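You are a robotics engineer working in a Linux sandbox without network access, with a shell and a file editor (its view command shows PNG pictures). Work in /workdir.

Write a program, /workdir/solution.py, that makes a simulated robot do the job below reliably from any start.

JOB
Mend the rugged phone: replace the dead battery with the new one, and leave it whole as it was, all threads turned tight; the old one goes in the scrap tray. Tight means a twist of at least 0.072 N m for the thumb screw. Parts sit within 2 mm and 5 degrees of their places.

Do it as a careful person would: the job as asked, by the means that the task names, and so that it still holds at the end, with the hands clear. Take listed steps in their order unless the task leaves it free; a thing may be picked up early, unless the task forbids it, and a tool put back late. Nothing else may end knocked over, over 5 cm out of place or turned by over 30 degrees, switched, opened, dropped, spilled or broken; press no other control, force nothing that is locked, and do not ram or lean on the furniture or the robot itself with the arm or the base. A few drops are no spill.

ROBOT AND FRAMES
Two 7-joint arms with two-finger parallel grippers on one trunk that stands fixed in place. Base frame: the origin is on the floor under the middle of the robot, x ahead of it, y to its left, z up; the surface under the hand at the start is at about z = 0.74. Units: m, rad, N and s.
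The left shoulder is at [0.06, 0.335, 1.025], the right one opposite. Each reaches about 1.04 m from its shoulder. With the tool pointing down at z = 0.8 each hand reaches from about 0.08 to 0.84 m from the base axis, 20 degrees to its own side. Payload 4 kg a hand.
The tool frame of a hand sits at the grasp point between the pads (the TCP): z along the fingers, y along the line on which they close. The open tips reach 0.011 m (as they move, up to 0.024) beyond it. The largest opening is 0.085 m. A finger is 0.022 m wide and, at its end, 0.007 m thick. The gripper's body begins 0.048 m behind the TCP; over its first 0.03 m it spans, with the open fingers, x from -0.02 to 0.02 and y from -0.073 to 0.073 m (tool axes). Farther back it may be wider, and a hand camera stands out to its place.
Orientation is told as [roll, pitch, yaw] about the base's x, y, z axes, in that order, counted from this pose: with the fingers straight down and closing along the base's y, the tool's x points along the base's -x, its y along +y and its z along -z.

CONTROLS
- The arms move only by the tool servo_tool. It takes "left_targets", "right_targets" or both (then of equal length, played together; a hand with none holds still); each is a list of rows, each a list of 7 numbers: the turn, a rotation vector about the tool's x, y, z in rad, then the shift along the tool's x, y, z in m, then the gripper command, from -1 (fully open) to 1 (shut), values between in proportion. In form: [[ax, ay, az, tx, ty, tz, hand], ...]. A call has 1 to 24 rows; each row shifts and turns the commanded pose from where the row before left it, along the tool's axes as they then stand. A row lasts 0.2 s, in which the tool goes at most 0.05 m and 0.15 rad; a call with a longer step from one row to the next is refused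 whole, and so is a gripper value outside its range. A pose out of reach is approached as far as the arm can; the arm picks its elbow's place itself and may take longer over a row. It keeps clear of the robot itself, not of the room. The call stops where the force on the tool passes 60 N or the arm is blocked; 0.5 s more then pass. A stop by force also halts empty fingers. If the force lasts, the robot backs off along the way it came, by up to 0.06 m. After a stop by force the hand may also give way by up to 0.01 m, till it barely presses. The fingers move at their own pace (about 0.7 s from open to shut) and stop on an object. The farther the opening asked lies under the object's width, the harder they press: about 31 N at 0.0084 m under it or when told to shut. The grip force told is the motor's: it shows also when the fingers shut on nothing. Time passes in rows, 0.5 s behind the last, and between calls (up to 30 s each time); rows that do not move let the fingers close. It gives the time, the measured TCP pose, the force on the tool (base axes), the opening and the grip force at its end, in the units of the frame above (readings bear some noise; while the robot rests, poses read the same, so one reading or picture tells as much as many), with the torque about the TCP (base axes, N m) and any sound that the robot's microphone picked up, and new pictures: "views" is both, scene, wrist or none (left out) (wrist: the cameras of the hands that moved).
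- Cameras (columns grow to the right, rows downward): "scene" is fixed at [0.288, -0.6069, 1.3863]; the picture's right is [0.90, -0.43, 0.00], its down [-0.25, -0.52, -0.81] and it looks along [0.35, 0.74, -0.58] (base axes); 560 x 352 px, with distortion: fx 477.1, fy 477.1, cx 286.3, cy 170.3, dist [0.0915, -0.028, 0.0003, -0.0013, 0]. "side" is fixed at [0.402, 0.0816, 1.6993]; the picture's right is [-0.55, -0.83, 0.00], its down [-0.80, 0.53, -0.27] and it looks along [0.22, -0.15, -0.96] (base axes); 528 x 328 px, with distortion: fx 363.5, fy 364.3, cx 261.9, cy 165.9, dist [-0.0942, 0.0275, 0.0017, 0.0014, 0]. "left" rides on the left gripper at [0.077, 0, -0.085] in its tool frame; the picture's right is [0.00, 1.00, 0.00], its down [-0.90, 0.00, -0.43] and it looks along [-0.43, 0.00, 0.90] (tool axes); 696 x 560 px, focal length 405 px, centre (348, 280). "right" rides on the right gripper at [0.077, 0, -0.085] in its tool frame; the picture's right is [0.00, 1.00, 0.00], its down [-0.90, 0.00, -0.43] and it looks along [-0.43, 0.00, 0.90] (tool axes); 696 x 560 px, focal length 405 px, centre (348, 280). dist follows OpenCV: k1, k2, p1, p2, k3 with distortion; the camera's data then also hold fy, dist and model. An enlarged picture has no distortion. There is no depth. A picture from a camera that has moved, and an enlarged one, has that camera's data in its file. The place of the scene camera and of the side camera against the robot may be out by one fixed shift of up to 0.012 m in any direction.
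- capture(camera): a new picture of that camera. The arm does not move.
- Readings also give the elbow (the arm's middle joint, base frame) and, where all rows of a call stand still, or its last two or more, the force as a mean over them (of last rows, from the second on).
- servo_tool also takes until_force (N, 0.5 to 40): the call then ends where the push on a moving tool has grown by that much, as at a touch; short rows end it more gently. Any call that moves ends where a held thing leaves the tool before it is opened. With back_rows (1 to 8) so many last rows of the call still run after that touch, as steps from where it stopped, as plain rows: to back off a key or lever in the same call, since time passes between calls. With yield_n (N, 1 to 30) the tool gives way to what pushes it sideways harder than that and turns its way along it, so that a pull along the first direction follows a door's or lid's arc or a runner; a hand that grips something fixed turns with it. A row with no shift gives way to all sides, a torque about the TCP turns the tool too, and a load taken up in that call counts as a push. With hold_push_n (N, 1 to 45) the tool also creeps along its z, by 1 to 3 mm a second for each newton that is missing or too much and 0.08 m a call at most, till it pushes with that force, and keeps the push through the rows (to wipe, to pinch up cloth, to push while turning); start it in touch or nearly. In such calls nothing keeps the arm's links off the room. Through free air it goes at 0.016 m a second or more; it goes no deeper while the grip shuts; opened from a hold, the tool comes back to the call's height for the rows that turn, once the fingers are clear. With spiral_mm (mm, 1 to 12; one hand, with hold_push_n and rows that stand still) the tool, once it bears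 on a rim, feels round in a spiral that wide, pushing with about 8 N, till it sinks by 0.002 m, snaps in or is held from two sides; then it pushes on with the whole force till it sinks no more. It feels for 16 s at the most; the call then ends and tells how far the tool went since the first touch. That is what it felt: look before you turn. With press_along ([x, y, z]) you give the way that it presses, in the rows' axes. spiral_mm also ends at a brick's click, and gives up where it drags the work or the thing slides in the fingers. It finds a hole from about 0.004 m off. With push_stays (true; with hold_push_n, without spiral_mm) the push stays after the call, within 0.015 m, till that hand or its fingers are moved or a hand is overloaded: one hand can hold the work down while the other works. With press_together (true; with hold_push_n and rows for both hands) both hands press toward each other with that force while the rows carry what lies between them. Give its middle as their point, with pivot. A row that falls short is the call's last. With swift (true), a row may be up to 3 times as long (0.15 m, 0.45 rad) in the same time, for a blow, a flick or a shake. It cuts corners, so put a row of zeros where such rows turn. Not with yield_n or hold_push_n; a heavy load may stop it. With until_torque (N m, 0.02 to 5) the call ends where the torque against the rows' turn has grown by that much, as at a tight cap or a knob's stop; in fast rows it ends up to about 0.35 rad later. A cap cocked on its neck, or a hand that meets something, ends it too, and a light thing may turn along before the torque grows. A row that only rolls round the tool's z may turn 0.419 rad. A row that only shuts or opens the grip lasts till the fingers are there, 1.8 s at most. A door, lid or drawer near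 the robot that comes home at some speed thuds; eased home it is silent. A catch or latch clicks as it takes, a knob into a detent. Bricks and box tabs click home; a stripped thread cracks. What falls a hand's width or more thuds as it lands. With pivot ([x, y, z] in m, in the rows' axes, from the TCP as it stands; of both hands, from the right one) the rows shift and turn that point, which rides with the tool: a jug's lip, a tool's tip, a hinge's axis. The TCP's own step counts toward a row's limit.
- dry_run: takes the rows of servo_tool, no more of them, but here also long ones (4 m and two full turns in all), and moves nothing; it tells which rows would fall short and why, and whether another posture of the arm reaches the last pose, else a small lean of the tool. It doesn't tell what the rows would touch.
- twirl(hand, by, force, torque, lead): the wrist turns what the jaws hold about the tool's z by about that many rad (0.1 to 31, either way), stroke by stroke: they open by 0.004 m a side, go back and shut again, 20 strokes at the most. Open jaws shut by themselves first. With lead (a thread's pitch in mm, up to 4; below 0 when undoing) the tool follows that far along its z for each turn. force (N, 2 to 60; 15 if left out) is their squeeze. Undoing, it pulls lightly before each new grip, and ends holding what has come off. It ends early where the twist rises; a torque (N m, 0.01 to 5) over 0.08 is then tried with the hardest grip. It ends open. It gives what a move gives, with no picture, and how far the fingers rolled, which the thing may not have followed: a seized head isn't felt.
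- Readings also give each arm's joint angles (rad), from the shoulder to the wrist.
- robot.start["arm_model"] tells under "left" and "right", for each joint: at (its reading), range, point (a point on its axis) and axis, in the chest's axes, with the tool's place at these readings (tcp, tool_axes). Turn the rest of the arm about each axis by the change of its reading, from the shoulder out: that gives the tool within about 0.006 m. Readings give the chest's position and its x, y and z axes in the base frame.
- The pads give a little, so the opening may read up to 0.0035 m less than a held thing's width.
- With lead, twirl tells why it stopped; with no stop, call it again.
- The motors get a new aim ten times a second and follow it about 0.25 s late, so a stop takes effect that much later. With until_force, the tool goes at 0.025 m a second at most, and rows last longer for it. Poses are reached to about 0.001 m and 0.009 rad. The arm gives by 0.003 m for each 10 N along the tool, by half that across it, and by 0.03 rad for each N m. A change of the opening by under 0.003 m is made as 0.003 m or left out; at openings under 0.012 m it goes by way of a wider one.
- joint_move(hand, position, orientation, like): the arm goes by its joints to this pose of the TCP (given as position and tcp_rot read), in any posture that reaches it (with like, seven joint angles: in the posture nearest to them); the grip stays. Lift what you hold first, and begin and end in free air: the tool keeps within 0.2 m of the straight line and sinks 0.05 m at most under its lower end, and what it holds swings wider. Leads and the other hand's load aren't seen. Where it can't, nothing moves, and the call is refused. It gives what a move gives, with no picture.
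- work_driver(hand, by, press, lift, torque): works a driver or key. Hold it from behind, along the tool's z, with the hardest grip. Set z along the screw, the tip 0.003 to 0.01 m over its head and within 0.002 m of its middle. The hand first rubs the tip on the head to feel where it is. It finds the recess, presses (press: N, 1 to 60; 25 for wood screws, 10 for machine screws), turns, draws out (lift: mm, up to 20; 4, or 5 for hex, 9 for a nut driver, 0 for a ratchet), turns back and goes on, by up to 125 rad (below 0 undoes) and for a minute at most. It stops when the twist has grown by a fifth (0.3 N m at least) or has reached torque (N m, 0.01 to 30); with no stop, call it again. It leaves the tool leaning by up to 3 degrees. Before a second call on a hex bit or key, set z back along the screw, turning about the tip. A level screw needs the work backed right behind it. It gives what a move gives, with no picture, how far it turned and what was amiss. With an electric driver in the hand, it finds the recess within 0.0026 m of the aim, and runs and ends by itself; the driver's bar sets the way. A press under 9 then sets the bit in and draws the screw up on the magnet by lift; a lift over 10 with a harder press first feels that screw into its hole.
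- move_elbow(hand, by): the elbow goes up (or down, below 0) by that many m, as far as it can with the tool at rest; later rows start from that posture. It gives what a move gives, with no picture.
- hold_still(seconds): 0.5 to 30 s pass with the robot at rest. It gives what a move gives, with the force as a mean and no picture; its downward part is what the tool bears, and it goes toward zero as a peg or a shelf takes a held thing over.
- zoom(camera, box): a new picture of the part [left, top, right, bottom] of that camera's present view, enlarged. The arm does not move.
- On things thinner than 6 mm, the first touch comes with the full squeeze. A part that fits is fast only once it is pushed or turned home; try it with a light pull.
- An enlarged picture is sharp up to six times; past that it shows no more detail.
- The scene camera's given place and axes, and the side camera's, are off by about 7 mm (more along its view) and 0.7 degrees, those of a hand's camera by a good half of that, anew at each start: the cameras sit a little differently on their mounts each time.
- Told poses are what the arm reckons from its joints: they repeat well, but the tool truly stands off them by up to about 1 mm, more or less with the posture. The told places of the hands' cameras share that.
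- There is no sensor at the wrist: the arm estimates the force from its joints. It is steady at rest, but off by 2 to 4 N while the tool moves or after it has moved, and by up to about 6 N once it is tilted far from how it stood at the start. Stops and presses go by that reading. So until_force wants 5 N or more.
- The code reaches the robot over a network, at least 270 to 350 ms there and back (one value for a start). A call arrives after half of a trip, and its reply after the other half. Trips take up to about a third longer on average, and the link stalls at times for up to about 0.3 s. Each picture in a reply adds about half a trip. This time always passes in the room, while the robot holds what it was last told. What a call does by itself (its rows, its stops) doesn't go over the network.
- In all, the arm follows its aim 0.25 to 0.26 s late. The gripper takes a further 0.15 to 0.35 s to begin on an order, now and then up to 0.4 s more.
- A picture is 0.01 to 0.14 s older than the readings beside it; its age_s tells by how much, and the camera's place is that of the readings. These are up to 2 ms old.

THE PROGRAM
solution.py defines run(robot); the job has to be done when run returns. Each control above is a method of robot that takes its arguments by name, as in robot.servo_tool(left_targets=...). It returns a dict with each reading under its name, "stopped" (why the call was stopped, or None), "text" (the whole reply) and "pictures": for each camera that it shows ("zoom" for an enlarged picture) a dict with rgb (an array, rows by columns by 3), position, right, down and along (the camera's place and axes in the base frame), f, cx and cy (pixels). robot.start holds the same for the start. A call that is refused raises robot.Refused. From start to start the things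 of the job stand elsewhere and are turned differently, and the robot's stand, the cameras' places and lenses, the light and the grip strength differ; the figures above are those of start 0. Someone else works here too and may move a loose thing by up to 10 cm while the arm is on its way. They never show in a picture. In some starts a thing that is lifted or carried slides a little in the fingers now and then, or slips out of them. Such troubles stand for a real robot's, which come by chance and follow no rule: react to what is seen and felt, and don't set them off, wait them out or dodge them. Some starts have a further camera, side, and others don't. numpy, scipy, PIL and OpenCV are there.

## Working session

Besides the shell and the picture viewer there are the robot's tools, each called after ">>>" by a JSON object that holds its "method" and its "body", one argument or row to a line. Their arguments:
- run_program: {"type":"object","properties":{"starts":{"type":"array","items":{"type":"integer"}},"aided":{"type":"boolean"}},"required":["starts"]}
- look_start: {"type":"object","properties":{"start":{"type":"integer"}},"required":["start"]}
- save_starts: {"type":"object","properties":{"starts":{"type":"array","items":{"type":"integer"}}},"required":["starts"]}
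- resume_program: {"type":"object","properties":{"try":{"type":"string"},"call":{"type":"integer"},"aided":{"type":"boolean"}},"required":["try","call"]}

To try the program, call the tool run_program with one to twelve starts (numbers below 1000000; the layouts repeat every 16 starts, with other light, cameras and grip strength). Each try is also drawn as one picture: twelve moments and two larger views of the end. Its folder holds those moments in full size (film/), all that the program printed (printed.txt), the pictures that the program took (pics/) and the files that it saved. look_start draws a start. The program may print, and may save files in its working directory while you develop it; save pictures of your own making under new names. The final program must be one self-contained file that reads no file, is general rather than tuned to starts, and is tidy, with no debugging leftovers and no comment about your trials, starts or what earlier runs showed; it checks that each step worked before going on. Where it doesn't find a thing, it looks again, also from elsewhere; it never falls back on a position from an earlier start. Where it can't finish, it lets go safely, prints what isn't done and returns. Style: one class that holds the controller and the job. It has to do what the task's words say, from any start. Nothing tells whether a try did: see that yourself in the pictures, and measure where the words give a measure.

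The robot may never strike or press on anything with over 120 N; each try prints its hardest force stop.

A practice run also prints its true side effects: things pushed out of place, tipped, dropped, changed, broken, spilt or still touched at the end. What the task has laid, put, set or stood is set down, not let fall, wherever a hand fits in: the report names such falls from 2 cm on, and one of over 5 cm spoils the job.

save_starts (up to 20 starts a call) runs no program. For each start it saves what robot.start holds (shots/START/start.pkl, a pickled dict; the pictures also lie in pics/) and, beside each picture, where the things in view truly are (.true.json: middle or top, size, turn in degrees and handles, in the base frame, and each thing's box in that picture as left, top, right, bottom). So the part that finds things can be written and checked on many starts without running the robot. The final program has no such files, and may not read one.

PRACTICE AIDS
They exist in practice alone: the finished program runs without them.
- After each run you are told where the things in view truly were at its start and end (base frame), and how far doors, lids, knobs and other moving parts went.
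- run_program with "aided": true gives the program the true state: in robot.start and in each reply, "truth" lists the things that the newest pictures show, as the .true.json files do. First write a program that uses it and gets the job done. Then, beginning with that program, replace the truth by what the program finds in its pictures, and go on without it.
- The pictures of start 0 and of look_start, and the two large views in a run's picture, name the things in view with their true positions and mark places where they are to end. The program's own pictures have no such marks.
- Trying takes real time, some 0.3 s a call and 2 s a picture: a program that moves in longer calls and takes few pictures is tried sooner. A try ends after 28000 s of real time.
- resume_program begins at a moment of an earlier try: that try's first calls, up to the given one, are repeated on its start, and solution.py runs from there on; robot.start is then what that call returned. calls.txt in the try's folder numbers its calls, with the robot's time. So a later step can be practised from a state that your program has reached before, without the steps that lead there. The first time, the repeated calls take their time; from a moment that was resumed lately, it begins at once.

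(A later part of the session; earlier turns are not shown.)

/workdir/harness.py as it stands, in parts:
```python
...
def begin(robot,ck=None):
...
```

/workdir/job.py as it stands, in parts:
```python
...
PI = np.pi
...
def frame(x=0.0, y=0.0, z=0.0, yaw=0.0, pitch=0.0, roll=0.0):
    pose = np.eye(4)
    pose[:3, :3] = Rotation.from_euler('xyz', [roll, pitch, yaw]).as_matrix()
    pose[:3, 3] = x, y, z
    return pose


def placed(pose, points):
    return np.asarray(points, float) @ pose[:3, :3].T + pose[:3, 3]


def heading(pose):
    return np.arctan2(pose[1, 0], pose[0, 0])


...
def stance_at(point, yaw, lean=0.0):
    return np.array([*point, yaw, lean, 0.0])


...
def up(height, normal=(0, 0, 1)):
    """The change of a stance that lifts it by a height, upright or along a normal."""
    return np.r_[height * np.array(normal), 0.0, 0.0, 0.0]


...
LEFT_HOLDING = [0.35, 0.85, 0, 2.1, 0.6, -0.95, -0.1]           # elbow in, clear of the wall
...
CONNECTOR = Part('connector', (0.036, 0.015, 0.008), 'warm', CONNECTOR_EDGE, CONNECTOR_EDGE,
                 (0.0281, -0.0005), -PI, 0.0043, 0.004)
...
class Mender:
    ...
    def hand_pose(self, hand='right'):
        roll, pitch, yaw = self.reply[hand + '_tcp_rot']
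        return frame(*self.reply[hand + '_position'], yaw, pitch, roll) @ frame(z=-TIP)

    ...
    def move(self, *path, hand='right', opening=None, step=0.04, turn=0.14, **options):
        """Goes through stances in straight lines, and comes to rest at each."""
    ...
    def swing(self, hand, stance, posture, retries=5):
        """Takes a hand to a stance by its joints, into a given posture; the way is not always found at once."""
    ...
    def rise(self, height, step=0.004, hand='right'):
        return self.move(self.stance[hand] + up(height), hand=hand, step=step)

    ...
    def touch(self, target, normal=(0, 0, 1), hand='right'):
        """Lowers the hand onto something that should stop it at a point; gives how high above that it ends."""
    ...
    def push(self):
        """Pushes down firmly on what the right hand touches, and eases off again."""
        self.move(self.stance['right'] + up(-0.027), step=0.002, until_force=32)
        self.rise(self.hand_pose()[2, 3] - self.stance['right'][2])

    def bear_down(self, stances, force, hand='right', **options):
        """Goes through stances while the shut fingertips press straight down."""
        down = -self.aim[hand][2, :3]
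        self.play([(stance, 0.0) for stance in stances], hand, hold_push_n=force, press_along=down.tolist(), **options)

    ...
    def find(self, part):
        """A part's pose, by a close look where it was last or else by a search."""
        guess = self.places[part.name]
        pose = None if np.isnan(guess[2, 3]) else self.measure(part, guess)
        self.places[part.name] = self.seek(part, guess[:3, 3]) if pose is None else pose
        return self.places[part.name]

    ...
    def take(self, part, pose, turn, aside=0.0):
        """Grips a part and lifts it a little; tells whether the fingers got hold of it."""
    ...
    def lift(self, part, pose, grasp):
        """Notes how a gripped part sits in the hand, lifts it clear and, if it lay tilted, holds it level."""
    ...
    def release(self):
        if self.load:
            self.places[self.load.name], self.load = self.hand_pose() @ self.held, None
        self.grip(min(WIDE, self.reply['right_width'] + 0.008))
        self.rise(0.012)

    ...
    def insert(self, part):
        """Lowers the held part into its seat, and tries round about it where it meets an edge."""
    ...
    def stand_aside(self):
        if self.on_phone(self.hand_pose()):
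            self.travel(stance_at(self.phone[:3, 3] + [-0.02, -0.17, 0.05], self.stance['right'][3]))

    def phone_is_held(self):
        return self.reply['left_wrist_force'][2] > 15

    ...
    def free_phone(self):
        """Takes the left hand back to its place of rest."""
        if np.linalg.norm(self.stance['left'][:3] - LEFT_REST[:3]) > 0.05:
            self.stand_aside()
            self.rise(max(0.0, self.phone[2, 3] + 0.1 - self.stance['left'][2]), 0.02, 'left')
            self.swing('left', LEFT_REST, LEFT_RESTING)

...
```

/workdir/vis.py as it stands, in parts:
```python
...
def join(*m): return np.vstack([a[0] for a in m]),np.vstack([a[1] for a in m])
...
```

```bash
cd /workdir; awk '/#### STEP 5/,/#### STEP 7/' runs/077_start209/log.txt | grep -v 'match(' | cut -c1-230 | head -130
```

```text
#### STEP 5 take off the bracket 310.8
  >remove(bracket)
  >choose_spots(bracket)
      [104] r12  t=315.6 p=[0.5904, -0.216, 0.9172] e=[ 0.3 -0.7 -0.9] r=[-0.004, 0.007, -0.218] F=[1.1, -0.1, 0.1] Tz=0.03 w=0.0848 g=0.2   
      [105] capture
    free_spots(view, [ 0.6362 -0.2251  0.7431], 0.1700, 0.7431, [0.0700, 0.0700], blu) = [[ 0.6362 -0.2651  0.7431], [ 0.6962 -0.2531  0.7431], [ 0.5762 -0.2531  0.7431]] cpu0.2
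  >hold_phone()
  >free_phone()
  >swing(left, [0.5753 0.007  0.8581 2.2485 1.0472 0.    ], [0.3500, 0.8500, 0,)
      [106] l0 {'hand': 'left', 'position': [0.5622739548720187, 0.023172999246863172, 0.8701272994331081], 'orientation': [0.0, 1.0471975511965976, 2.248547732734692], 'like': [0.35, 0.85, 0, 2.1, 0.6, -0.95, -0.1]} t=323.6 p=[0.
      [107] l3  t=325.1 p=[0.5619, 0.0235, 0.8028] e=[-0.3  0.4  0.6] r=[0.002, 1.045, 2.25] F=[-2.3, -0.1, 0.0] Tz=0.37 w=0.0 g=30.7 elb=[0.3901, 0.2441, 1.2719] j7=-0.007  
      [108] l12 {'until_force': 6} t=328.0 p=[0.5621, 0.0233, 0.7913] e=[-0.1  0.2 10.2] r=[0.0, 1.049, 2.248] F=[-2.2, 0.0, 0.6] Tz=0.32 w=0.0 g=28.4 elb=[0.398, 0.242, 1.2601] j7=0.012 row 10 (left hand): FORCE; the commanded po
      [109] l6 {'until_force': 6} t=329.7 p=[0.5618, 0.0234, 0.7912] e=[-0.5  0.2 10. ] r=[-0.002, 1.054, 2.246] F=[-2.4, -0.2, 0.9] Tz=0.32 w=0.0 g=28.2 elb=[0.3989, 0.2431, 1.258] j7=0.019 row 4 (left hand): FORCE; the commanded
    touch([0.5753 0.007  0.7781]) = 0.0012
  >bear_down([[0.5753 0.007  0.7793 2.2485 1.0472 0.    ], [0.5753 0.007  0.7793 2.)
      [110] l5 {'hold_push_n': 30, 'push_stays': True} t=331.5 p=[0.5626, 0.0233, 0.7906] e=[ 0.3  0.1 -0.7] r=[-0.01, 1.085, 2.234] F=[-11.9, 7.4, 29.8] Tz=0.13 w=0.0 g=28.0 elb=[0.4061, 0.2451, 1.2491] j7=0.042  
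  >shift(bracket)
  >find(bracket)
  >measure(bracket, (0.6068,-0.0198,0.7681)y-0.1t0.0)
      [111] r14  t=336.9 p=[0.6067, -0.0152, 0.8321] e=[-0.2 -0.8 -1. ] r=[0.007, 0.004, 1.564] F=[0.5, -1.3, -0.1] Tz=0.2 w=0.0848 g=0.1   
      [112] capture
    measure(bracket, (0.6068,-0.0198,0.7681)y-0.1t0.0) = (0.6059,-0.0196,0.7681)y-0.0t0.0
    find(bracket) = (0.6059,-0.0196,0.7681)y-0.0t0.0
  >take(bracket, (0.6059,-0.0196,0.7681)y-0.0t0.0, -4.7124, 0)
      [113] r4  t=339.6 p=[0.6059, -0.0195, 0.7986] e=[ 0.   0.1 -0.3] r=[0.005, 0.003, 1.566] F=[-0.2, -0.7, 0.1] Tz=0.23 w=0.0213 g=0.1   
      [114] r12 {'until_force': 6} t=342.6 p=[0.6059, -0.0202, 0.7874] e=[ 0.  -0.6  9.5] r=[0.005, 0.003, 1.564] F=[-1.2, -2.2, 2.8] Tz=0.09 w=0.0213 g=0.0  row 10 (right hand): FORCE; the commanded pose now lies on the row's lin
    touch([ 0.6059 -0.0196  0.7629], [ 0. -0.  1.]) = 0.0005
      [115] r2  t=343.9 p=[0.6055, -0.02, 0.7877] e=[-0.4 -0.4 -0.6] r=[0.005, 0.003, 1.564] F=[0.9, -0.2, 0.4] Tz=0.06 w=0.0213 g=0.0   
      [116] r1  t=345.6 p=[0.606, -0.0206, 0.7881] e=[ 0.1 -1.  -0.2] r=[0.004, 0.003, 1.564] F=[0.9, -0.2, 0.3] Tz=0.12 w=0.012 g=31.4   ['heard: pop']
  >lift(bracket, (0.6059,-0.0196,0.7681)y-0.0t0.0, (0.0000,0.0000,0.0000)y90.0)
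  >load_offset()
      [117] capture
    load_offset() = 0.0007
      [118] r6  t=348.3 p=[0.6058, -0.0193, 0.7958] e=[-0.1  0.3 -0.5] r=[0.005, 0.003, 1.566] F=[0.7, -0.8, -0.2] Tz=0.16 w=0.012 g=31.3   
    take(bracket, (0.6059,-0.0196,0.7681)y-0.0t0.0, -4.7124, 0) = True
  >put_down()
      [119] r12  t=351.6 p=[0.6346, -0.267, 0.8016] e=[-1.5 -0.1 -0. ] r=[0.005, 0.003, 1.566] F=[0.2, 0.0, -0.3] Tz=0.06 w=0.012 g=32.1   
      [120] r2  t=352.9 p=[0.6352, -0.2676, 0.7823] e=[-0.9 -0.7  0.2] r=[0.005, 0.003, 1.564] F=[-0.4, -1.4, 0.4] Tz=0.06 w=0.012 g=32.1   
      [121] r13 {'until_force': 6} t=356.0 p=[0.6349, -0.2674, 0.7681] e=[-1.2 -0.5  9. ] r=[0.005, 0.004, 1.565] F=[0.3, 0.4, 0.0] Tz=0.11 w=0.012 g=32.0  row 12 (right hand): FORCE; the commanded pose now lies on the row's line,
    touch([ 0.6362 -0.2668  0.7441]) = 0.0000
  >release()
      [122] r1  t=357.5 p=[0.6356, -0.268, 0.7677] e=[-0.6 -1.2 -0.4] r=[0.005, 0.004, 1.565] F=[-0.3, -0.3, 0.1] Tz=0.16 w=0.02 g=0.1   
      [123] r5  t=359.4 p=[0.6355, -0.2678, 0.7799] e=[-0.7 -1.  -0.2] r=[0.005, 0.004, 1.564] F=[0.0, 0.3, 0.3] Tz=0.03 w=0.02 g=0.0   
  >find(bracket)
  >measure(bracket, (0.6348,-0.2658,0.7481)y-0.3t0.4)
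      [124] r6  t=361.5 p=[0.6344, -0.2607, 0.8131] e=[-0.5 -0.4 -0. ] r=[0.005, 0.004, 1.564] F=[-0.9, -1.2, 2.0] Tz=0.14 w=0.0853 g=0.2   
      [125] capture
    measure(bracket, (0.6348,-0.2658,0.7481)y-0.3t0.4) = (0.6354,-0.2667,0.7481)y-0.3t0.4
    find(bracket) = (0.6354,-0.2667,0.7481)y-0.3t0.4
=== checkpoint 5 call 125 t=361.5
#### STEP 6 take off the connector 361.5
  >remove(connector)
  >choose_spots(connector)
      [126] r16  t=367.4 p=[0.5909, -0.2158, 0.918] e=[ 0.8 -0.6 -0.1] r=[-0.005, 0.005, -0.217] F=[0.9, -1.2, 0.7] Tz=0.11 w=0.0853 g=0.0   
      [127] capture
    free_spots(view, [ 0.6362 -0.2251  0.7431], 0.1700, 0.7431, [0.0720, 0.0700], blu) = [[ 0.5922 -0.2571  0.7431], [ 0.6842 -0.2571  0.7431], [ 0.6242 -0.3771  0.7431]] cpu0.2
  >hold_phone()
  >shift(connector)
  >find(connector)
  >measure(connector, (0.6469,-0.0198,0.7681)y-0.1t0.0)
      [128] r10  t=372.0 p=[0.6426, -0.0204, 0.8317] e=[ 1.1 -0.6 -1.4] r=[0.0, -0.007, 3.131] F=[-0.1, -0.8, 0.1] Tz=0.07 w=0.0853 g=0.0   
      [129] capture
    measure(connector, (0.6469,-0.0198,0.7681)y-0.1t0.0) = (0.6461,-0.0204,0.7681)y-0.4t0.0
    find(connector) = (0.6461,-0.0204,0.7681)y-0.4t0.0
  >take(connector, (0.6461,-0.0204,0.7681)y-0.4t0.0, -3.1416, 0)
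      [130] r4  t=374.5 p=[0.6467, -0.0207, 0.798] e=[ 0.5 -0.3 -0.7] r=[0.006, -0.007, 3.126] F=[-0.8, 0.3, -0.2] Tz=0.28 w=0.024 g=0.0   
      [131] r14 {'until_force': 6} t=377.4 p=[0.6461, -0.0201, 0.7872] e=[-0.1  0.3 12.5] r=[0.005, -0.005, 3.126] F=[-0.4, -0.4, 2.1] Tz=-0.01 w=0.024 g=0.1  row 11 (right hand): FORCE; the commanded pose now lies on the row's li
      [132] r7 {'until_force': 6} t=379.1 p=[0.6459, -0.0201, 0.7871] e=[-0.2  0.3 12.4] r=[0.005, -0.005, 3.126] F=[1.9, 0.6, 1.7] Tz=0.05 w=0.024 g=0.0  row 4 (right hand): FORCE; the commanded pose now lies on the row's line, a
    touch([ 0.6461 -0.0204  0.7597], [ 0. -0.  1.]) = 0.0034
      [133] r2  t=380.4 p=[0.6465, -0.021, 0.7872] e=[ 0.4 -0.6 -1. ] r=[0.005, -0.007, 3.126] F=[1.5, -1.0, 0.3] Tz=0.09 w=0.024 g=0.1   
      [134] r1  t=382.0 p=[0.646, -0.02, 0.7881] e=[-0.1  0.4 -0.1] r=[0.004, -0.005, 3.128] F=[0.1, 1.7, 0.3] Tz=0.04 w=0.0147 g=29.6   ['heard: pop']
  >lift(connector, (0.6461,-0.0204,0.7681)y-0.4t0.0, (0.0000,0.0000,0.0000)y-1)
  >load_offset()
      [135] capture
    load_offset() = 0.0006
      [136] r6  t=384.8 p=[0.6463, -0.0198, 0.7881] e=[ 0.2  0.6 -8.1] r=[0.003, -0.007, 3.128] F=[4.0, 4.1, -12.0] Tz=-0.06 w=0.0147 g=29.6   
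      [137] r6  t=386.9 p=[0.6455, -0.0197, 0.7927] e=[ -0.6   0.7 -11.5] r=[0.005, -0.005, 3.128] F=[4.3, 4.2, -15.5] Tz=0.1 w=0.0147 g=30.1   
      [138] r6  t=389.0 p=[0.6449, -0.0194, 0.7998] e=[ -1.2   1.  -12.4] r=[0.005, -0.007, 3.128] F=[4.4, 5.1, -15.8] Tz=-0.12 w=0.0147 g=29.4   
    take(connector, (0.6461,-0.0204,0.7681)y-0.4t0.0, -3.1416, 0) = True
  >put_down()
      [139] r10  t=391.8 p=[0.5913, -0.2568, 0.8053] e=[-1.2  0.3  0.7] r=[0.002, -0.007, 3.136] F=[0.6, 0.0, -1.3] Tz=0.17 w=0.0147 g=29.2   ['heard: pop']
      [140] r2  t=393.1 p=[0.5913, -0.2572, 0.7854] e=[-1.2 -0.1  0.3] r=[0.002, -0.005, 3.135] F=[-0.1, 0.3, 0.3] Tz=0.14 w=0.0147 g=29.5   
      [141] r13 {'until_force': 6} t=396.1 p=[0.591, -0.2567, 0.7744] e=[-1.5  0.4 12.3] r=[0.002, -0.007, 3.136] F=[0.0, -0.5, 2.0] Tz=0.09 w=0.0147 g=29.5  row 10 (right hand): FORCE; the commanded pose now lies on the row's lin
      [142] r7 {'until_force': 6} t=397.7 p=[0.5912, -0.257, 0.7744] e=[-1.4  0.1 12.3] r=[0.002, -0.007, 3.136] F=[0.9, 0.0, 2.1] Tz=0.15 w=0.0147 g=29.7  row 4 (right hand): FORCE; the commanded pose now lies on the row's line, 
    touch([ 0.5926 -0.2571  0.7471]) = 0.0033
  >release()
      [143] r1  t=399.1 p=[0.5918, -0.2567, 0.7741] e=[-0.8  0.4 -0.3] r=[0.002, -0.005, 3.136] F=[-0.2, -1.7, 1.7] Tz=-0.05 w=0.0227 g=0.1   
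      [144] r5  t=401.0 p=[0.5918, -0.2574, 0.7865] e=[-0.8 -0.3  0.1] r=[0.002, -0.005, 3.136] F=[-0.2, -0.8, 0.3] Tz=-0.05 w=0.0227 g=0.0   
  >find(connector)
  >measure(connector, (0.5907,-0.2570,0.7511)y-0.3t0.4)
      [145] r6  t=403.1 p=[0.5842, -0.2567, 0.8158] e=[-1.1  0.3 -0.3] r=[0.004, -0.009, 3.13] F=[2.0, -0.4, 0.9] Tz=0.09 w=0.0853 g=0.1   
      [146] capture
    measure(connector, (0.5907,-0.2570,0.7511)y-0.3t0.4) = (0.5925,-0.2575,0.7511)y-0.6t0.4
    find(connector) = (0.5925,-0.2575,0.7511)y-0.6t0.4
=== checkpoint 6 call 146 t=403.1
#### STEP 7 scrap the dead battery 403.1
```

```bash
cd /workdir; cat > pulls.py <<'E'
import re,glob,sys
for f in sorted(sum([glob.glob(f'runs/{r}_start*/log.txt') for r in sys.argv[2:]],[])):
    L=open(f).read().split('\n'); 
    try: i=next(k for k,l in enumerate(L) if l.startswith('#### STEP '+sys.argv[1]))
    except StopIteration: continue
    out=[];on=False
    for k in range(i+1,len(L)):
        l=L[k]
        if l.startswith('#### STEP'): break
        if l.startswith('  >lift('):
            on=True; p=L[k-1]; m=re.search(r'p=\[(.*?)\] e=\[(.*?)\].*F=\[(.*?)\]',p); z0=float(m[1].split(',')[2])
            out.append('| grip e=%s F=%s'%(','.join(m[2].split()),m[3].replace(' ',''))+(' POP' if 'pop' in p else '')+(' SNAP' if 'snap' in p else ''))
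        m=re.search(r'\] r\d+ .*p=\[(.*?)\] e=\[(.*?)\].*F=\[(.*?)\]',l)
        if on and m:
            out.append('dz%.1f F%s'%((float(m[1].split(',')[2])-z0)*1e3,m[3].split(',')[2])+(' POP' if 'pop' in l else '')+(' SNAP' if 'snap' in l else ''))
            if float(m[1].split(',')[2])-z0>0.013: on=False
        if l.startswith('  >release'): on=False
    print(f[5:-8],*out)
E
python3 pulls.py 6 067 069 077 075 | cut -c1-200
```

```text
067_start177 | grip e=0.4,-0.1,-0.2 F=-1.6,-0.9,2.5 dz7.3 F 0.9 POP dz15.2 F 1.1
067_start178 | grip e=0.7,0.2,-0.3 F=1.2,0.1,0.1 dz8.1 F -1.0 POP dz16.9 F -0.3
067_start179 | grip e=0.8,0.3,0.2 F=0.2,0.3,-0.6 dz7.7 F -0.1 POP dz16.2 F 1.7
067_start181 | grip e=-0.2,0.,-0.3 F=0.0,2.1,2.6 dz8.0 F 2.4 POP dz17.2 F 4.1
067_start182 | grip e=-0.4,-0.1,-0.5 F=0.4,0.7,1.6 dz8.3 F 1.1 POP dz16.4 F 1.4
067_start183 | grip e=0.4,-0.3,0.1 F=-1.5,0.4,0.4 POP dz-0.1 F -11.1 SNAP dz16.0 F -0.4 POP
067_start184 | grip e=-0.5,-0.3,0.1 F=1.6,-1.3,4.7 dz8.0 F 1.4 POP dz16.3 F 0.1
067_start185 | grip e=-0.1,0.1,-0.7 F=-0.3,1.1,0.6 dz8.4 F -1.4 POP dz19.2 F 0.6
067_start187 | grip e=0.2,0.1,-0.5 F=2.1,1.8,0.4 dz8.2 F -0.4 POP dz17.4 F 1.4
067_start189 | grip e=-0.3,-0.2,-0.3 F=1.5,-1.6,1.2 dz7.9 F 0.0 POP dz12.9 F -0.6 dz-4.8 F 0.7 dz-17.4 F -0.1
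067_start190 | grip e=0.1,0.1,-0. F=0.5,0.0,7.0 dz8.0 F 0.2 POP dz16.4 F -0.4
067_start191 | grip e=-0.1,0.3,-0. F=-1.8,0.2,-0.1 dz8.0 F 0.1 POP dz16.7 F 0.7
069_start192 | grip e=-0.1,-0.,-0.1 F=-0.6,-0.6,-2.2 dz8.0 F -1.6 POP dz14.4 F -0.2
069_start194 | grip e=0.7,-0.1,0.2 F=0.8,2.2,0.4 dz7.4 F -2.8 POP dz16.6 F -3.0
069_start196 | grip e=-0.2,0.,0.2 F=-1.2,-1.1,-1.8 dz7.1 F -0.3 POP dz16.1 F 0.6
069_start199 | grip e=0.4,-0.,-0.1 F=2.4,-0.5,-2.5 dz8.0 F -1.7 POP dz17.0 F -1.7
069_start200 | grip e=-0.4,-0.1,0. F=-0.9,0.6,0.3 dz8.0 F -0.5 POP dz16.4 F 0.1
069_start201 | grip e=0.2,0.4,0.4 F=-5.3,-1.8,2.7 dz7.6 F 2.2 POP dz17.0 F -0.3 | grip e=0.3,-0.2,0.4 F=-0.4,0.4,3.2 dz6.6 F 0.9 dz15.6 F 3.2
069_start202 | grip e=-0.2,-0.3,0. F=-1.4,-1.9,-0.1 dz7.5 F -0.2 POP dz16.0 F -1.0
069_start203 | grip e=0.5,-0.2,-0.3 F=-0.7,1.9,0.4 POP dz8.1 F -0.1 dz16.4 F 1.1
069_start204 | grip e=-0.5,0.1,-0.5 F=-1.4,-1.0,0.9 dz8.4 F 0.3 POP dz16.5 F -0.1
069_start206 | grip e=-0.,0.,0.2 F=-0.2,-0.8,-0.9 dz8.8 F -0.6 POP dz16.9 F 0.9
069_start207 | grip e=-0.2,0.1,-0.2 F=-0.2,0.0,-0.5 dz7.6 F -2.2 POP dz15.1 F -1.6
077_start0 | grip e=1.,-0.1,-0.3 F=-0.8,1.9,-0.1 dz8.0 F 0.1 POP dz17.3 F -1.3
077_start133 | grip e=-0.1,0.3,-0.5 F=-1.8,0.2,1.8 dz8.4 F -0.1 POP dz16.6 F 0.3
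077_start150 | grip e=-0.9,-0.4,-0.4 F=-0.2,-0.2,-0.3 dz8.5 F 0.6 POP dz16.6 F 0.9
077_start17 | grip e=0.9,-0.1,-0.1 F=-0.7,-0.3,-1.2 dz8.0 F -1.9 POP dz14.8 F -1.3
077_start2 | grip e=0.5,-0.2,0.3 F=-1.8,-1.6,2.2 dz7.2 F 0.2 POP dz15.2 F 0.8
077_start209 | grip e=-0.1,0.4,-0.1 F=0.1,1.7,0.3 POP dz0.0 F -12.0 dz4.6 F -15.5 dz11.7 F -15.8 dz17.2 F -1.3 POP
077_start22 | grip e=-0.1,-0.1,-0.5 F=1.6,-0.8,-1.1 dz8.6 F -0.1 POP dz16.4 F 0.0
077_start28 | grip e=-0.5,-0.,-0.1 F=-2.3,0.8,-1.5 dz7.7 F -1.7 POP dz17.1 F -0.7
077_start3 | grip e=-0.,-0.2,-0.3 F=1.0,-0.2,-1.1 dz7.7 F -1.2 POP dz15.4 F -1.3
077_start4 | grip e=0.1,-0.1,-0.1 F=0.3,0.0,-0.5 dz7.7 F -0.4 POP dz14.6 F 0.5
077_start8 | grip e=-0.1,-0.1,0.1 F=0.4,-2.7,0.1 dz7.1 F 0.9 POP dz14.6 F 0.3
077_start9 | grip e=0.3,0.1,0.1 F=2.2,-0.1,-2.4 dz8.2 F -2.3 POP dz17.1 F -2.1
```

```bash
cd /workdir; python3 pulls.py 5 067 069 077 | cut -c1-200
```

```text
067_start177 | grip e=0.,-0.2,-0.4 F=-2.5,1.2,0.3 dz8.1 F -0.7 POP dz13.1 F 0.9
067_start178 | grip e=0.1,0.1,0.5 F=0.1,-0.5,0.1 dz7.5 F -0.4 POP dz14.1 F 0.4
067_start179 | grip e=0.2,0.1,0. F=1.9,-0.7,0.7 dz7.5 F -0.1 POP dz12.8 F 0.4 dz-6.0 F 0.0 dz-19.8 F 0.8
067_start181 | grip e=-0.1,-0.6,-0. F=-0.7,-1.1,3.4 dz8.1 F 2.3 POP dz14.6 F 1.6
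067_start182 | grip e=-0.,0.6,-0.1 F=2.6,1.9,0.1 dz7.8 F -0.9 POP dz13.0 F -0.3
067_start183 | grip e=0.2,-0.2,0. F=-2.2,0.2,1.3 dz6.9 F -0.4 POP dz13.7 F -0.4
067_start184 | grip e=0.1,-0.4,-0.1 F=-0.1,-1.9,-0.3 dz7.7 F -2.8 POP dz13.4 F -0.8
067_start185 | grip e=-0.,-0.3,-0.2 F=1.5,0.2,1.4 dz7.9 F -1.8 POP dz17.9 F 0.3
067_start187 | grip e=-0.,0.,-0.4 F=0.5,1.1,0.1 dz8.0 F 0.5 POP dz13.2 F -1.1
067_start189 | grip e=-0.1,0.4,-0.6 F=2.7,-0.9,0.8 dz8.0 F 1.2 POP dz9.8 F 0.3 dz-8.0 F -0.2 dz-19.9 F 1.1
067_start190 | grip e=0.2,0.4,0.3 F=-2.2,-0.3,1.3 dz7.9 F 0.0 POP dz13.0 F 1.3
067_start191 | grip e=0.,-0.3,-0.6 F=-2.1,-0.8,1.9 dz7.8 F 1.1 POP dz13.7 F 0.5
069_start192 | grip e=-0.1,0.6,0.3 F=-2.8,1.0,0.8 dz7.9 F -1.4 POP dz11.6 F 0.1 dz-6.8 F 0.7 dz-20.2 F 2.2
069_start194 | grip e=0.1,-0.3,0.2 F=-0.7,0.7,-0.8 dz7.7 F -1.9 POP dz14.2 F -2.6
069_start195
069_start196 | grip e=0.5,-0.2,-0.3 F=-3.3,-1.4,-1.7 dz8.0 F -0.5 POP dz12.7 F 0.4 dz-5.7 F 0.3 dz-20.2 F 1.2
069_start199 | grip e=-0.,-0.4,-0.4 F=3.7,-1.4,-0.7 dz8.0 F -3.8 POP dz12.8 F -1.0 dz-5.9 F -0.7 dz-19.9 F -0.6
069_start200 | grip e=-0.1,0.3,0.4 F=-0.7,0.6,0.7 dz6.4 F -0.8 POP dz12.6 F -2.0 dz-5.7 F -0.3 dz-20.2 F 0.9
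069_start201 | grip e=0.,-0.5,-0.3 F=-3.7,-2.0,5.9 dz8.3 F 0.8 POP dz15.5 F 3.3
069_start202 | grip e=-0.3,0.1,0.1 F=-2.0,-2.2,1.5 dz7.6 F -1.6 POP dz12.2 F 0.0 dz-6.7 F 0.0 dz-20.2 F 0.6
069_start203 | grip e=0.,0.5,-0.6 F=-1.2,2.9,0.8 dz9.0 F 0.5 POP dz13.1 F 0.3
069_start204 | grip e=-0.1,0.8,0.2 F=-1.7,0.2,1.7 dz8.0 F -0.8 POP dz13.5 F -0.4
069_start206 | grip e=0.2,-0.7,-0.3 F=-2.1,-2.5,0.9 dz7.5 F 0.5 POP dz12.4 F -0.1 dz-6.2 F 1.0 dz-20.1 F 2.7
069_start207 | grip e=0.1,0.9,0.4 F=-0.9,-1.7,2.9 dz6.7 F -0.6 POP dz11.6 F -1.2 dz-7.9 F -0.1 dz-20.3 F 1.4
077_start0 | grip e=-0.1,-0.4,0.1 F=-3.4,-0.9,0.1 POP dz0.2 F -8.7 dz0.7 F -17.8 dz23.0 F -0.4 POP
077_start133 | grip e=0.1,0.3,-0.9 F=-1.7,-0.7,1.4 dz8.4 F -0.4 POP dz13.4 F 0.5
077_start150 | grip e=-0.2,-0.2,-0.1 F=-1.1,-0.8,-0.2 dz8.6 F -2.0 POP dz13.3 F -0.6
077_start17 | grip e=0.1,0.2,-0.1 F=2.4,-1.2,-0.4 dz8.1 F -0.3 POP dz12.7 F 0.0 dz-6.5 F -1.0 dz-19.8 F 0.8
077_start2 | grip e=-0.1,0.2,0.1 F=2.1,2.2,0.6 dz7.0 F 0.8 POP dz11.9 F 0.8 dz-7.2 F -0.3 dz-20.1 F 2.4
077_start209 | grip e=0.1,-1.,-0.2 F=0.9,-0.2,0.3 POP dz7.7 F -0.2 dz13.5 F -0.3
077_start22 | grip e=-0.4,0.7,-0. F=2.3,0.7,0.6 dz7.9 F 0.3 POP dz13.6 F 0.5
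077_start28 | grip e=-0.,-0.6,-0.2 F=-1.1,-0.1,-0.1 dz8.4 F -0.6 POP dz14.6 F -0.8
077_start3 | grip e=-0.2,-0.,0.1 F=-1.0,0.7,0.0 dz8.1 F -1.5 POP dz13.3 F -1.2
077_start4 | grip e=0.1,-0.4,0.2 F=-2.3,-0.2,0.1 dz8.2 F 0.5 POP dz13.0 F 0.3
077_start8 | grip e=0.5,0.3,0.3 F=-2.0,-2.2,0.5 dz7.8 F 0.1 POP dz11.9 F 0.0 dz-6.7 F 0.6 dz-19.5 F 2.2
077_start9 | grip e=-0.1,-0.6,-0.3 F=-2.1,-1.4,-1.8 dz7.3 F -1.5 POP dz15.2 F -2.7
```

```bash
cd /workdir; grep -n "lift(bracket" -B2 -A8 runs/077_start0/log.txt | head -24 | cut -c1-200; grep -n "lift(connector" -B2 -A8 runs/067_start183/log.txt | head -12 | cut -c1-200
cat > solution.py <<'E'
import sys; sys.path.insert(0,'/workdir')
import harness
from harness import *
def run(robot):
    m=begin(robot,'/workdir/runs/077_start209/ck_5.pkl'); m.robot.n=134
    m.opening['right']=0.006
    s0=m.stance['right'].copy()
    m.rise(0.008,0.002)
    m.move(s0,step=0.002)
    m.release()
    for k in range(3):
        pose=m.find(CONNECTOR)
        def lift(part,pose,grasp):
            s=m.stance['right'].copy(); m.rise(0.008,0.002)
            print(m.reply['right_wrist_force'],m.hand_pose()[2,3]-s[2])
            m.move(s,step=0.002); m.push(); m.release()
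        m.lift=lift
        m.take(CONNECTOR,pose,CONNECTOR.turn)
E
```

```text
310-      [144] r2  t=407.3 p=[0.6563, -0.0204, 0.7879] e=[-0.3 -0.5 -0.9] r=[-0.008, 0.007, 1.576] F=[-2.2, -1.5, -0.7] Tz=0.08 w=0.0209 g=0.1   
311-      [145] r1  t=409.4 p=[0.6565, -0.0203, 0.7889] e=[-0.1 -0.4  0.1] r=[-0.008, 0.005, 1.576] F=[-3.4, -0.9, 0.1] Tz=0.26 w=0.012 g=24.0   ['heard: pop']
312:  >lift(bracket, (0.6566,-0.0199,0.7690)y0.2t0.0, (0.0000,0.0000,0.0000)y90.0t)
313-  >load_offset()
314-      [146] capture
315-    load_offset() = -0.0001
316-      [147] r6  t=412.1 p=[0.6566, -0.0205, 0.7891] e=[ 0.  -0.6 -7.7] r=[-0.007, 0.007, 1.573] F=[0.7, 2.1, -8.7] Tz=0.06 w=0.012 g=23.7   
317-      [148] r6  t=414.2 p=[0.6568, -0.0205, 0.7896] e=[  0.2  -0.6 -15.2] r=[-0.005, 0.012, 1.571] F=[4.1, 3.8, -17.8] Tz=0.1 w=0.012 g=23.7   
318-      [149] r6  t=416.3 p=[0.6568, -0.0197, 0.8119] e=[ 0.2  0.2 -0.9] r=[-0.007, 0.007, 1.573] F=[-1.4, -0.9, -0.4] Tz=-0.01 w=0.012 g=23.6   ['heard: pop']
319-    take(bracket, (0.6566,-0.0199,0.7690)y0.2t0.0, -4.7124, 0) = True
320-  >put_down()
--
463-      [212] r2  t=547.3 p=[0.6882, -0.2308, 0.769] e=[ 0.6 -0.8 -0.1] r=[-0.004, 0.005, 1.573] F=[-0.9, -1.3, -1.5] Tz=-0.01 w=0.0209 g=0.1   
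464-      [213] r1  t=548.8 p=[0.6882, -0.2308, 0.7689] e=[ 0.6 -0.8 -0.2] r=[-0.004, 0.005, 1.573] F=[-0.9, -1.1, -1.6] Tz=-0.02 w=0.012 g=22.4   
465:  >lift(bracket, (0.6876,-0.2300,0.7494)y-0.1t0.0, (0.0000,0.0000,0.0000)y90.0)
466-  >load_offset()
467-      [214] capture
468-    load_offset() = 0.0005
469-      [215] r6  t=551.3 p=[0.6884, -0.2308, 0.7769] e=[ 0.8 -0.8 -0.2] r=[-0.004, 0.005, 1.573] F=[-1.4, 0.1, -0.8] Tz=0.01 w=0.012 g=22.7   
470-    take(bracket, (0.6876,-0.2298,0.7490)y-0.1t0.6, -4.7124) = True
471-      [216] r21  t=556.4 p=[0.6188, -0.3038, 0.8021] e=[-0.2 -0.4  0.1] r=[0.007, 0.002, -2.489] F=[-1.9, -0.5, -0.7] Tz=0.08 w=0.012 g=22.4   
472-      [217] r2  t=557.6 p=[0.6189, -0.3039, 0.7807] e=[-0.1 -0.4  0.2] r=[0.007, 0.002, -2.489] F=[-0.6, -0.6, 0.2] Tz=-0.02 w=0.012 g=23.2   
473-      [218] r13 {'until_force': 6} t=560.5 p=[0.6196, -0.3039, 0.769] e=[ 0.6 -0.4 11.5] r=[0.007, 0.002, -2.489] F=[-2.4, 0.0, 0.6] Tz=0.01 w=0.012 g=22.8  row 10 (right hand): FORCE; the command
--
441-      [132] r2  t=378.4 p=[0.6482, -0.0206, 0.7888] e=[ 0.6 -0.5 -0.2] r=[0.004, 0.007, -3.137] F=[-2.8, 0.1, -1.5] Tz=0.08 w=0.024 g=0.1   
442-      [133] r1  t=380.1 p=[0.648, -0.0204, 0.7891] e=[ 0.4 -0.3  0.1] r=[0.004, 0.007, -3.137] F=[-1.5, 0.4, 0.4] Tz=0.14 w=0.0147 g=27.3   ['heard: pop']
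443:  >lift(connector, (0.6476,-0.0201,0.7690)y0.7t0.0, (0.0000,0.0000,0.0000)y-18)
444-  >load_offset()
445-      [134] capture
446-    load_offset() = 0.0013
447-      [135] r6  t=382.6 p=[0.648, -0.0205, 0.789] e=[ 0.4 -0.4 -8. ] r=[0.002, 0.007, -3.14] F=[3.5, 4.1, -11.1] Tz=0.12 w=0.0147 g=27.4   ['heard: snap']
448-      [136] r6  t=384.7 p=[0.6483, -0.0204, 0.8051] e=[ 0.7 -0.3  0.1] r=[0.004, 0.009, -3.138] F=[-3.1, 0.8, -0.4] Tz=0.03 w=0.0147 g=26.9   ['heard: pop']
449-    take(connector, (0.6476,-0.0201,0.7690)y0.7t0.0, -3.1416, 0) = True
450-  >put_down()
451-  >headroom([ 0.6135 -0.2553  0.7481 -3.1416  0.      0.    ])
--
```

>>> {"method": "resume_program", "body": {
  "try": "077_start209",
  "call": 134,
  "aided": true
}}

```text
start 209: the program ran to its end; ended at 466 s after 43 calls; force stops 0; side effects: fix phone is still touched; picture: runs/078_start209/film.png
truly, at the start (base frame, m): new battery middle [0.627, -0.193, 0.747], turned -125.0 degrees; back cover middle [0.619, -0.02, 0.769], turned -90.0 degrees; thumb screw middle [0.56, -0.02, 0.775], turned -90.0 degrees; thumb screw middle [0.678, -0.02, 0.775], turned -90.0 degrees; fix scrap top [0.618, 0.17, 0.744], turned -90.0 degrees; rugged phone middle [0.628, -0.02, 0.762], turned -90.0 degrees; scrap tray middle [0.618, 0.17, 0.755], turned -90.0 degrees; leaflet middle [0.846, -0.05, 0.873], turned -84.0 degrees
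truly, at the end (base frame, m): new battery middle [0.627, -0.193, 0.747], turned -125.0 degrees; back cover middle [0.445, -0.185, 0.745], turned -90.0 degrees; battery connector middle [0.646, -0.02, 0.765], turned -91.0 degrees; battery bracket middle [0.636, -0.267, 0.747], turned -90.0 degrees; thumb screw middle [0.386, -0.185, 0.751], turned 11.0 degrees; thumb screw middle [0.504, -0.185, 0.751], turned 24.0 degrees; dead battery middle [0.61, -0.02, 0.76], turned -90.0 degrees; fix scrap top [0.618, 0.17, 0.744], turned -90.0 degrees; rugged phone middle [0.627, -0.02, 0.762], turned -90.0 degrees; scrap tray middle [0.618, 0.17, 0.755], turned -90.0 degrees; leaflet middle [0.846, -0.05, 0.873], turned -84.0 degrees
DIVERGED 0.24186164890611375
[2.6, 2.2, -10.8] 0.00019996400008692738
[2.6, 2.2, -4.4] 0.0004000119999749696
[6.6, 1.5, -9.5] 0.00010004799988805324
```

```bash
cd /workdir; cut -c1-210 runs/078_start209/log.txt | grep -v '^  >\|capture\|match' | head -70
```

```text
resume deviation 0.24186164890611375
      [135] r6  t=384.2 p=[0.6463, -0.0201, 0.7879] e=[ 0.3  0.1 -8. ] r=[0.003, -0.007, 3.126] F=[3.2, 3.1, -9.6] Tz=0.0 w=0.0147 g=29.5   ['heard: snap']
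      [136] r6  t=386.4 p=[0.6463, -0.0201, 0.7879] e=[0.3 0.1 0. ] r=[0.002, -0.007, 3.128] F=[-1.5, 1.5, -0.5] Tz=0.0 w=0.0147 g=29.6   
      [137] r1  t=387.8 p=[0.6465, -0.0203, 0.7879] e=[ 0.5 -0.1  0. ] r=[0.004, -0.005, 3.127] F=[-0.2, -0.6, -0.6] Tz=-0.02 w=0.0227 g=0.0   
      [138] r5  t=389.7 p=[0.6465, -0.0208, 0.8004] e=[ 0.4 -0.6  0.5] r=[0.003, -0.007, 3.126] F=[-1.2, -0.2, -1.6] Tz=-0.13 w=0.0227 g=0.1   
      [139] r6  t=391.7 p=[0.6425, -0.0201, 0.8329] e=[ 1.  -0.3 -0.2] r=[0.0, -0.002, 3.14] F=[1.0, 0.0, -0.1] Tz=0.12 w=0.0853 g=0.1   
    measure(connector, (0.6469,-0.0198,0.7681)y-0.1t0.0) = (0.6468,-0.0203,0.7681)y-1.1t0.0
    find(connector) = (0.6468,-0.0203,0.7681)y-1.1t0.0
      [141] r4  t=394.3 p=[0.6462, -0.0205, 0.7984] e=[-0.5 -0.2 -0.3] r=[0.002, -0.002, 3.122] F=[-0.3, -0.5, 0.3] Tz=0.14 w=0.0245 g=0.1   
      [142] r14 {'until_force': 6} t=397.3 p=[0.6464, -0.0204, 0.7871] e=[-0.4  0.  12.4] r=[0.002, -0.002, 3.122] F=[0.4, 0.7, 0.4] Tz=0.18 w=0.0245 g=0.1  row 11 (right hand): FORCE; the commanded pose now li
      [143] r7 {'until_force': 6} t=399.1 p=[0.6472, -0.0206, 0.7872] e=[ 0.4 -0.3 12.5] r=[0.002, -0.002, 3.122] F=[0.1, -0.8, 1.4] Tz=0.02 w=0.0245 g=0.0  row 4 (right hand): FORCE; the commanded pose now lie
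    touch([ 0.6468 -0.0203  0.7597], [ 0. -0.  1.]) = 0.0035
      [144] r2  t=400.4 p=[0.647, -0.0209, 0.7878] e=[ 0.2 -0.6 -0.5] r=[0.002, -0.002, 3.122] F=[1.1, -0.8, -0.7] Tz=0.04 w=0.0245 g=0.0   
      [145] r1  t=402.1 p=[0.6468, -0.02, 0.7885] e=[0.  0.3 0.2] r=[0.0, -0.002, 3.124] F=[-1.2, -1.7, 1.3] Tz=0.21 w=0.0147 g=33.2   
      [146] r6  t=404.2 p=[0.6468, -0.0201, 0.7885] e=[ 0.   0.2 -7.8] r=[-0.001, -0.002, 3.124] F=[2.6, 2.2, -10.8] Tz=0.18 w=0.0147 g=33.5   
      [147] r6  t=406.3 p=[0.6468, -0.0201, 0.7885] e=[0.  0.2 0.2] r=[-0.001, -0.002, 3.124] F=[-1.9, -0.2, 0.2] Tz=0.17 w=0.0147 g=33.3   
      [148] r15 {'until_force': 32} t=409.9 p=[0.6472, -0.0199, 0.7874] e=[ 0.4  0.4 26.1] r=[0.0, 0.0, 3.124] F=[-3.6, 1.1, 1.5] Tz=0.19 w=0.0147 g=33.7  row 13 (right hand): FORCE; the commanded pose now lies
      [149] r2  t=411.1 p=[0.6472, -0.0199, 0.7874] e=[0.4 0.4 0. ] r=[-0.001, 0.0, 3.124] F=[-2.6, 1.9, 0.5] Tz=0.16 w=0.0147 g=33.4   
      [150] r1  t=413.4 p=[0.6473, -0.0203, 0.7872] e=[ 0.5  0.  -0.2] r=[-0.001, 0.0, 3.122] F=[-0.9, 0.3, 4.9] Tz=0.09 w=0.0227 g=0.0   
      [151] r5  t=415.3 p=[0.6476, -0.0207, 0.7982] e=[ 0.8 -0.4 -1.2] r=[-0.001, 0.0, 3.124] F=[-1.0, -0.2, 0.3] Tz=-0.1 w=0.0227 g=0.1   
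    take(connector, (0.6468,-0.0203,0.7681)y-1.1t0.0, -3.1416) = True
      [152] r6  t=417.3 p=[0.6418, -0.0202, 0.8321] e=[ 0.4  0.  -1. ] r=[0.003, -0.002, 3.124] F=[1.1, -0.6, 1.0] Tz=0.03 w=0.0853 g=0.2   
    measure(connector, (0.6468,-0.0203,0.7681)y-1.1t0.0) = (0.6458,-0.0201,0.7681)y-1.2t0.0
    find(connector) = (0.6458,-0.0201,0.7681)y-1.2t0.0
      [154] r4  t=420.4 p=[0.6465, -0.0199, 0.7983] e=[ 0.7  0.2 -0.4] r=[0.0, 0.0, 3.117] F=[2.0, -0.5, -0.3] Tz=0.03 w=0.024 g=0.0   
      [155] r14 {'until_force': 6} t=423.4 p=[0.6455, -0.0192, 0.7871] e=[-0.3  0.9 12.4] r=[0.0, -0.002, 3.119] F=[-0.4, -1.4, -0.2] Tz=0.08 w=0.024 g=0.1  row 11 (right hand): FORCE; the commanded pose now li
      [156] r7 {'until_force': 6} t=425.0 p=[0.6461, -0.0197, 0.7871] e=[ 0.3  0.4 12.4] r=[0.0, -0.002, 3.117] F=[0.2, -0.8, 0.1] Tz=0.2 w=0.024 g=0.1  row 3 (right hand): FORCE; the commanded pose now lies on
    touch([ 0.6458 -0.0201  0.7597], [ 0. -0.  1.]) = 0.0034
      [157] r2  t=426.3 p=[0.6459, -0.0197, 0.7876] e=[ 0.1  0.4 -0.6] r=[0.0, -0.002, 3.119] F=[0.6, 0.1, -0.2] Tz=-0.07 w=0.024 g=0.0   
      [158] r1  t=428.0 p=[0.6459, -0.0201, 0.7886] e=[0.1 0.  0.4] r=[-0.002, -0.002, 3.119] F=[-0.2, 0.1, 0.5] Tz=-0.05 w=0.0152 g=30.5   
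      [159] r6  t=430.1 p=[0.6459, -0.0202, 0.7886] e=[ 0.1 -0.1 -7.6] r=[-0.002, -0.001, 3.121] F=[2.6, 2.2, -4.4] Tz=-0.09 w=0.0152 g=30.6   
      [160] r6  t=432.2 p=[0.6459, -0.0202, 0.7886] e=[ 0.1 -0.1  0.4] r=[-0.004, -0.001, 3.121] F=[-3.1, 0.3, 1.4] Tz=-0.08 w=0.0152 g=30.5   
      [161] r15 {'until_force': 32} t=435.9 p=[0.6462, -0.0199, 0.7872] e=[ 0.4  0.2 26. ] r=[-0.002, 0.002, 3.121] F=[-2.2, 0.3, 0.5] Tz=-0.02 w=0.0152 g=30.7  row 14 (right hand): FORCE; the commanded pose no
      [162] r2  t=437.4 p=[0.6462, -0.0199, 0.7872] e=[ 0.4  0.2 -0. ] r=[-0.002, 0.002, 3.119] F=[-1.4, -0.6, 3.6] Tz=-0.03 w=0.0152 g=30.6   
      [163] r1  t=439.0 p=[0.6458, -0.0199, 0.7871] e=[-0.   0.2 -0.1] r=[0.0, 0.002, 3.121] F=[0.6, -0.3, 1.6] Tz=-0.06 w=0.0227 g=0.1   
      [164] r5  t=440.9 p=[0.6459, -0.0196, 0.7985] e=[ 0.1  0.5 -0.7] r=[-0.001, 0.002, 3.121] F=[0.1, -0.5, 0.0] Tz=-0.08 w=0.0227 g=0.1   
    take(connector, (0.6458,-0.0201,0.7681)y-1.2t0.0, -3.1416) = True
      [165] r6  t=443.0 p=[0.6405, -0.0203, 0.8325] e=[ 0.1 -0.3 -0.6] r=[0.0, -0.002, 3.119] F=[-0.8, 0.7, 0.4] Tz=-0.04 w=0.0853 g=0.0   
    measure(connector, (0.6458,-0.0201,0.7681)y-1.2t0.0) = (0.6457,-0.0203,0.7681)y-1.2t0.0
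    find(connector) = (0.6457,-0.0203,0.7681)y-1.2t0.0
      [167] r4  t=445.8 p=[0.646, -0.0203, 0.7987] e=[ 0.3 -0.1  0. ] r=[-0.002, -0.002, 3.12] F=[0.1, 0.2, 0.8] Tz=-0.06 w=0.0245 g=0.1   
      [168] r14 {'until_force': 6} t=448.8 p=[0.6456, -0.021, 0.7871] e=[-0.1 -0.7 12.4] r=[0.0, -0.002, 3.119] F=[-0.7, -0.9, 0.4] Tz=0.03 w=0.0245 g=0.1  row 10 (right hand): FORCE; the commanded pose now lie
      [169] r7 {'until_force': 6} t=450.5 p=[0.6458, -0.02, 0.7871] e=[ 0.1  0.3 12.4] r=[0.0, -0.002, 3.121] F=[-0.7, 0.1, 0.5] Tz=0.07 w=0.0245 g=0.9  row 4 (right hand): FORCE; the commanded pose now lies on
    touch([ 0.6457 -0.0203  0.7597], [ 0. -0.  1.]) = 0.0034
      [170] r2  t=451.8 p=[0.6462, -0.0204, 0.7878] e=[ 0.5 -0.1 -0.4] r=[-0.002, -0.002, 3.121] F=[1.7, 0.1, 0.4] Tz=-0.04 w=0.0245 g=0.1   
      [171] r1  t=453.2 p=[0.6458, -0.0201, 0.7883] e=[0.1 0.2 0.1] r=[-0.004, 0.0, 3.122] F=[1.6, -1.1, 1.3] Tz=0.08 w=0.0147 g=26.3   
      [172] r6  t=455.4 p=[0.6458, -0.0202, 0.7883] e=[ 0.1  0.1 -7.9] r=[-0.002, -0.002, 3.121] F=[6.6, 1.5, -9.5] Tz=0.06 w=0.0147 g=27.2   
      [173] r6  t=457.5 p=[0.6458, -0.0202, 0.7883] e=[0.1 0.1 0.1] r=[-0.004, 0.0, 3.122] F=[3.5, -0.8, 1.3] Tz=0.05 w=0.0147 g=27.0   
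      [174] r15 {'until_force': 32} t=460.9 p=[0.646, -0.0201, 0.7873] e=[ 0.3  0.2 26.1] r=[-0.002, 0.002, 3.122] F=[0.6, -3.3, 2.2] Tz=0.08 w=0.0147 g=27.0  row 13 (right hand): FORCE; the commanded pose now 
      [175] r2  t=462.2 p=[0.646, -0.0201, 0.7873] e=[0.3 0.2 0. ] r=[-0.002, 0.002, 3.122] F=[1.9, -2.7, 1.9] Tz=0.07 w=0.0147 g=27.0   
      [176] r1  t=463.7 p=[0.6453, -0.0202, 0.787] e=[-0.4  0.1 -0.3] r=[-0.002, 0.0, 3.121] F=[0.0, -0.7, 2.4] Tz=0.09 w=0.0227 g=0.0   
      [177] r5  t=465.6 p=[0.6459, -0.0201, 0.7991] e=[ 0.2  0.2 -0.2] r=[-0.002, 0.002, 3.121] F=[-1.5, 0.2, -1.5] Tz=-0.11 w=0.0227 g=0.1   
    take(connector, (0.6457,-0.0203,0.7681)y-1.2t0.0, -3.1416) = True
```

```bash
cd /workdir; cat > solution.py <<'E'
import sys; sys.path.insert(0,'/workdir')
import harness
from harness import *
def hold(self,x,force):
    self.free_phone(); self.stand_aside()
    yaw, lean = heading(self.phone) + 2.25, PI / 3
    corner = placed(self.phone, [x, 0.031, 0])
    on_rim = stance_at(corner - 0.011 * frame(yaw=yaw, pitch=lean)[:3, 0], yaw, lean)
    self.swing('left', on_rim + up(0.08), LEFT_HOLDING)
    self.move(on_rim + up(0.012), hand='left'); self.touch(on_rim[:3], hand='left')
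    self.bear_down([self.stance['left']] * 5, force, 'left', push_stays=True)
def run(robot):
    m=begin(robot,'/workdir/runs/077_start209/ck_5.pkl'); m.robot.n=134
    m.opening['right']=0.006
    s0=m.stance['right'].copy()
    m.rise(0.008,0.002)
    m.move(s0,step=0.002)
    m.release()
    for x,force,rock in ((-0.012,35,0),(-0.012,35,0),(-0.002,35,0),(-0.012,35,1),(-0.012,35,2)):
        hold(m,x,force)
        pose=m.find(CONNECTOR)
        def lift(part,pose,grasp):
            s=m.stance['right'].copy(); out=[]
            for k in range(9):
                m.rise(0.003,0.002)
                if rock and k>=2:
                    h=m.stance['right'].copy(); d=np.array([0,0.002,0,0,0,0]) if rock==1 else np.array([0,0,0,0,0,0.04])
                    m.move(h+d,h-d,h,step=0.002)
                dz=m.hand_pose()[2,3]-s[2]
                out.append((m.reply['right_wrist_force'][2],round(dz*1e3,1)))
                if dz>0.003: break
            print(x,force,rock,out,m.reply['left_wrist_force'])
            m.move(s,step=0.002); m.push(); m.release()
        m.lift=lift
        m.take(CONNECTOR,pose,CONNECTOR.turn)
E
```

```text
(no output)
```

>>> {"method": "resume_program", "body": {
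  "try": "077_start209",
  "call": 134,
  "aided": true
}}

```text
start 209: the program ran to its end; ended at 675 s after 120 calls; force stops 0; side effects: fix phone is still touched; picture: runs/079_start209/film.png
truly, at the start (base frame, m): new battery middle [0.627, -0.193, 0.747], turned -125.0 degrees; back cover middle [0.619, -0.02, 0.769], turned -90.0 degrees; thumb screw middle [0.56, -0.02, 0.775], turned -90.0 degrees; thumb screw middle [0.678, -0.02, 0.775], turned -90.0 degrees; fix scrap top [0.618, 0.17, 0.744], turned -90.0 degrees; rugged phone middle [0.628, -0.02, 0.762], turned -90.0 degrees; scrap tray middle [0.618, 0.17, 0.755], turned -90.0 degrees; leaflet middle [0.846, -0.05, 0.873], turned -84.0 degrees
truly, at the end (base frame, m): new battery middle [0.627, -0.193, 0.747], turned -125.0 degrees; back cover middle [0.445, -0.185, 0.745], turned -90.0 degrees; battery connector middle [0.647, -0.02, 0.765], turned -91.0 degrees; battery bracket middle [0.636, -0.267, 0.747], turned -90.0 degrees; thumb screw middle [0.386, -0.185, 0.751], turned 11.0 degrees; thumb screw middle [0.504, -0.185, 0.751], turned 24.0 degrees; dead battery middle [0.611, -0.02, 0.76], turned -90.0 degrees; fix scrap top [0.618, 0.17, 0.744], turned -90.0 degrees; rugged phone middle [0.628, -0.02, 0.762], turned -90.0 degrees; scrap tray middle [0.618, 0.17, 0.755], turned -90.0 degrees; leaflet middle [0.846, -0.05, 0.873], turned -84.0 degrees
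DIVERGED 0.24186164890611375
-0.012 35 0 [(-5.5, np.float64(-0.5)), (0.1, np.float64(4.8))] [-7.8, 1.5, 33.7]
-0.012 35 0 [(-5.2, np.float64(0.2)), (-12.0, np.float64(0.3)), (0.6, np.float64(9.1))] [-10.4, 5.3, 33.0]
-0.002 35 0 [(-4.9, np.float64(0.1)), (-12.0, np.float64(0.1)), (0.6, np.float64(7.4))] [-13.5, 7.0, 33.7]
-0.012 35 1 [(-6.2, np.float64(-0.1)), (-12.0, np.float64(-0.1)), (-0.2, np.float64(9.1))] [-14.5, 8.5, 34.2]
-0.012 35 2 [(-4.6, np.float64(0.4)), (-10.2, np.float64(0.4)), (0.9, np.float64(8.5))] [-11.9, 7.1, 33.7]
```

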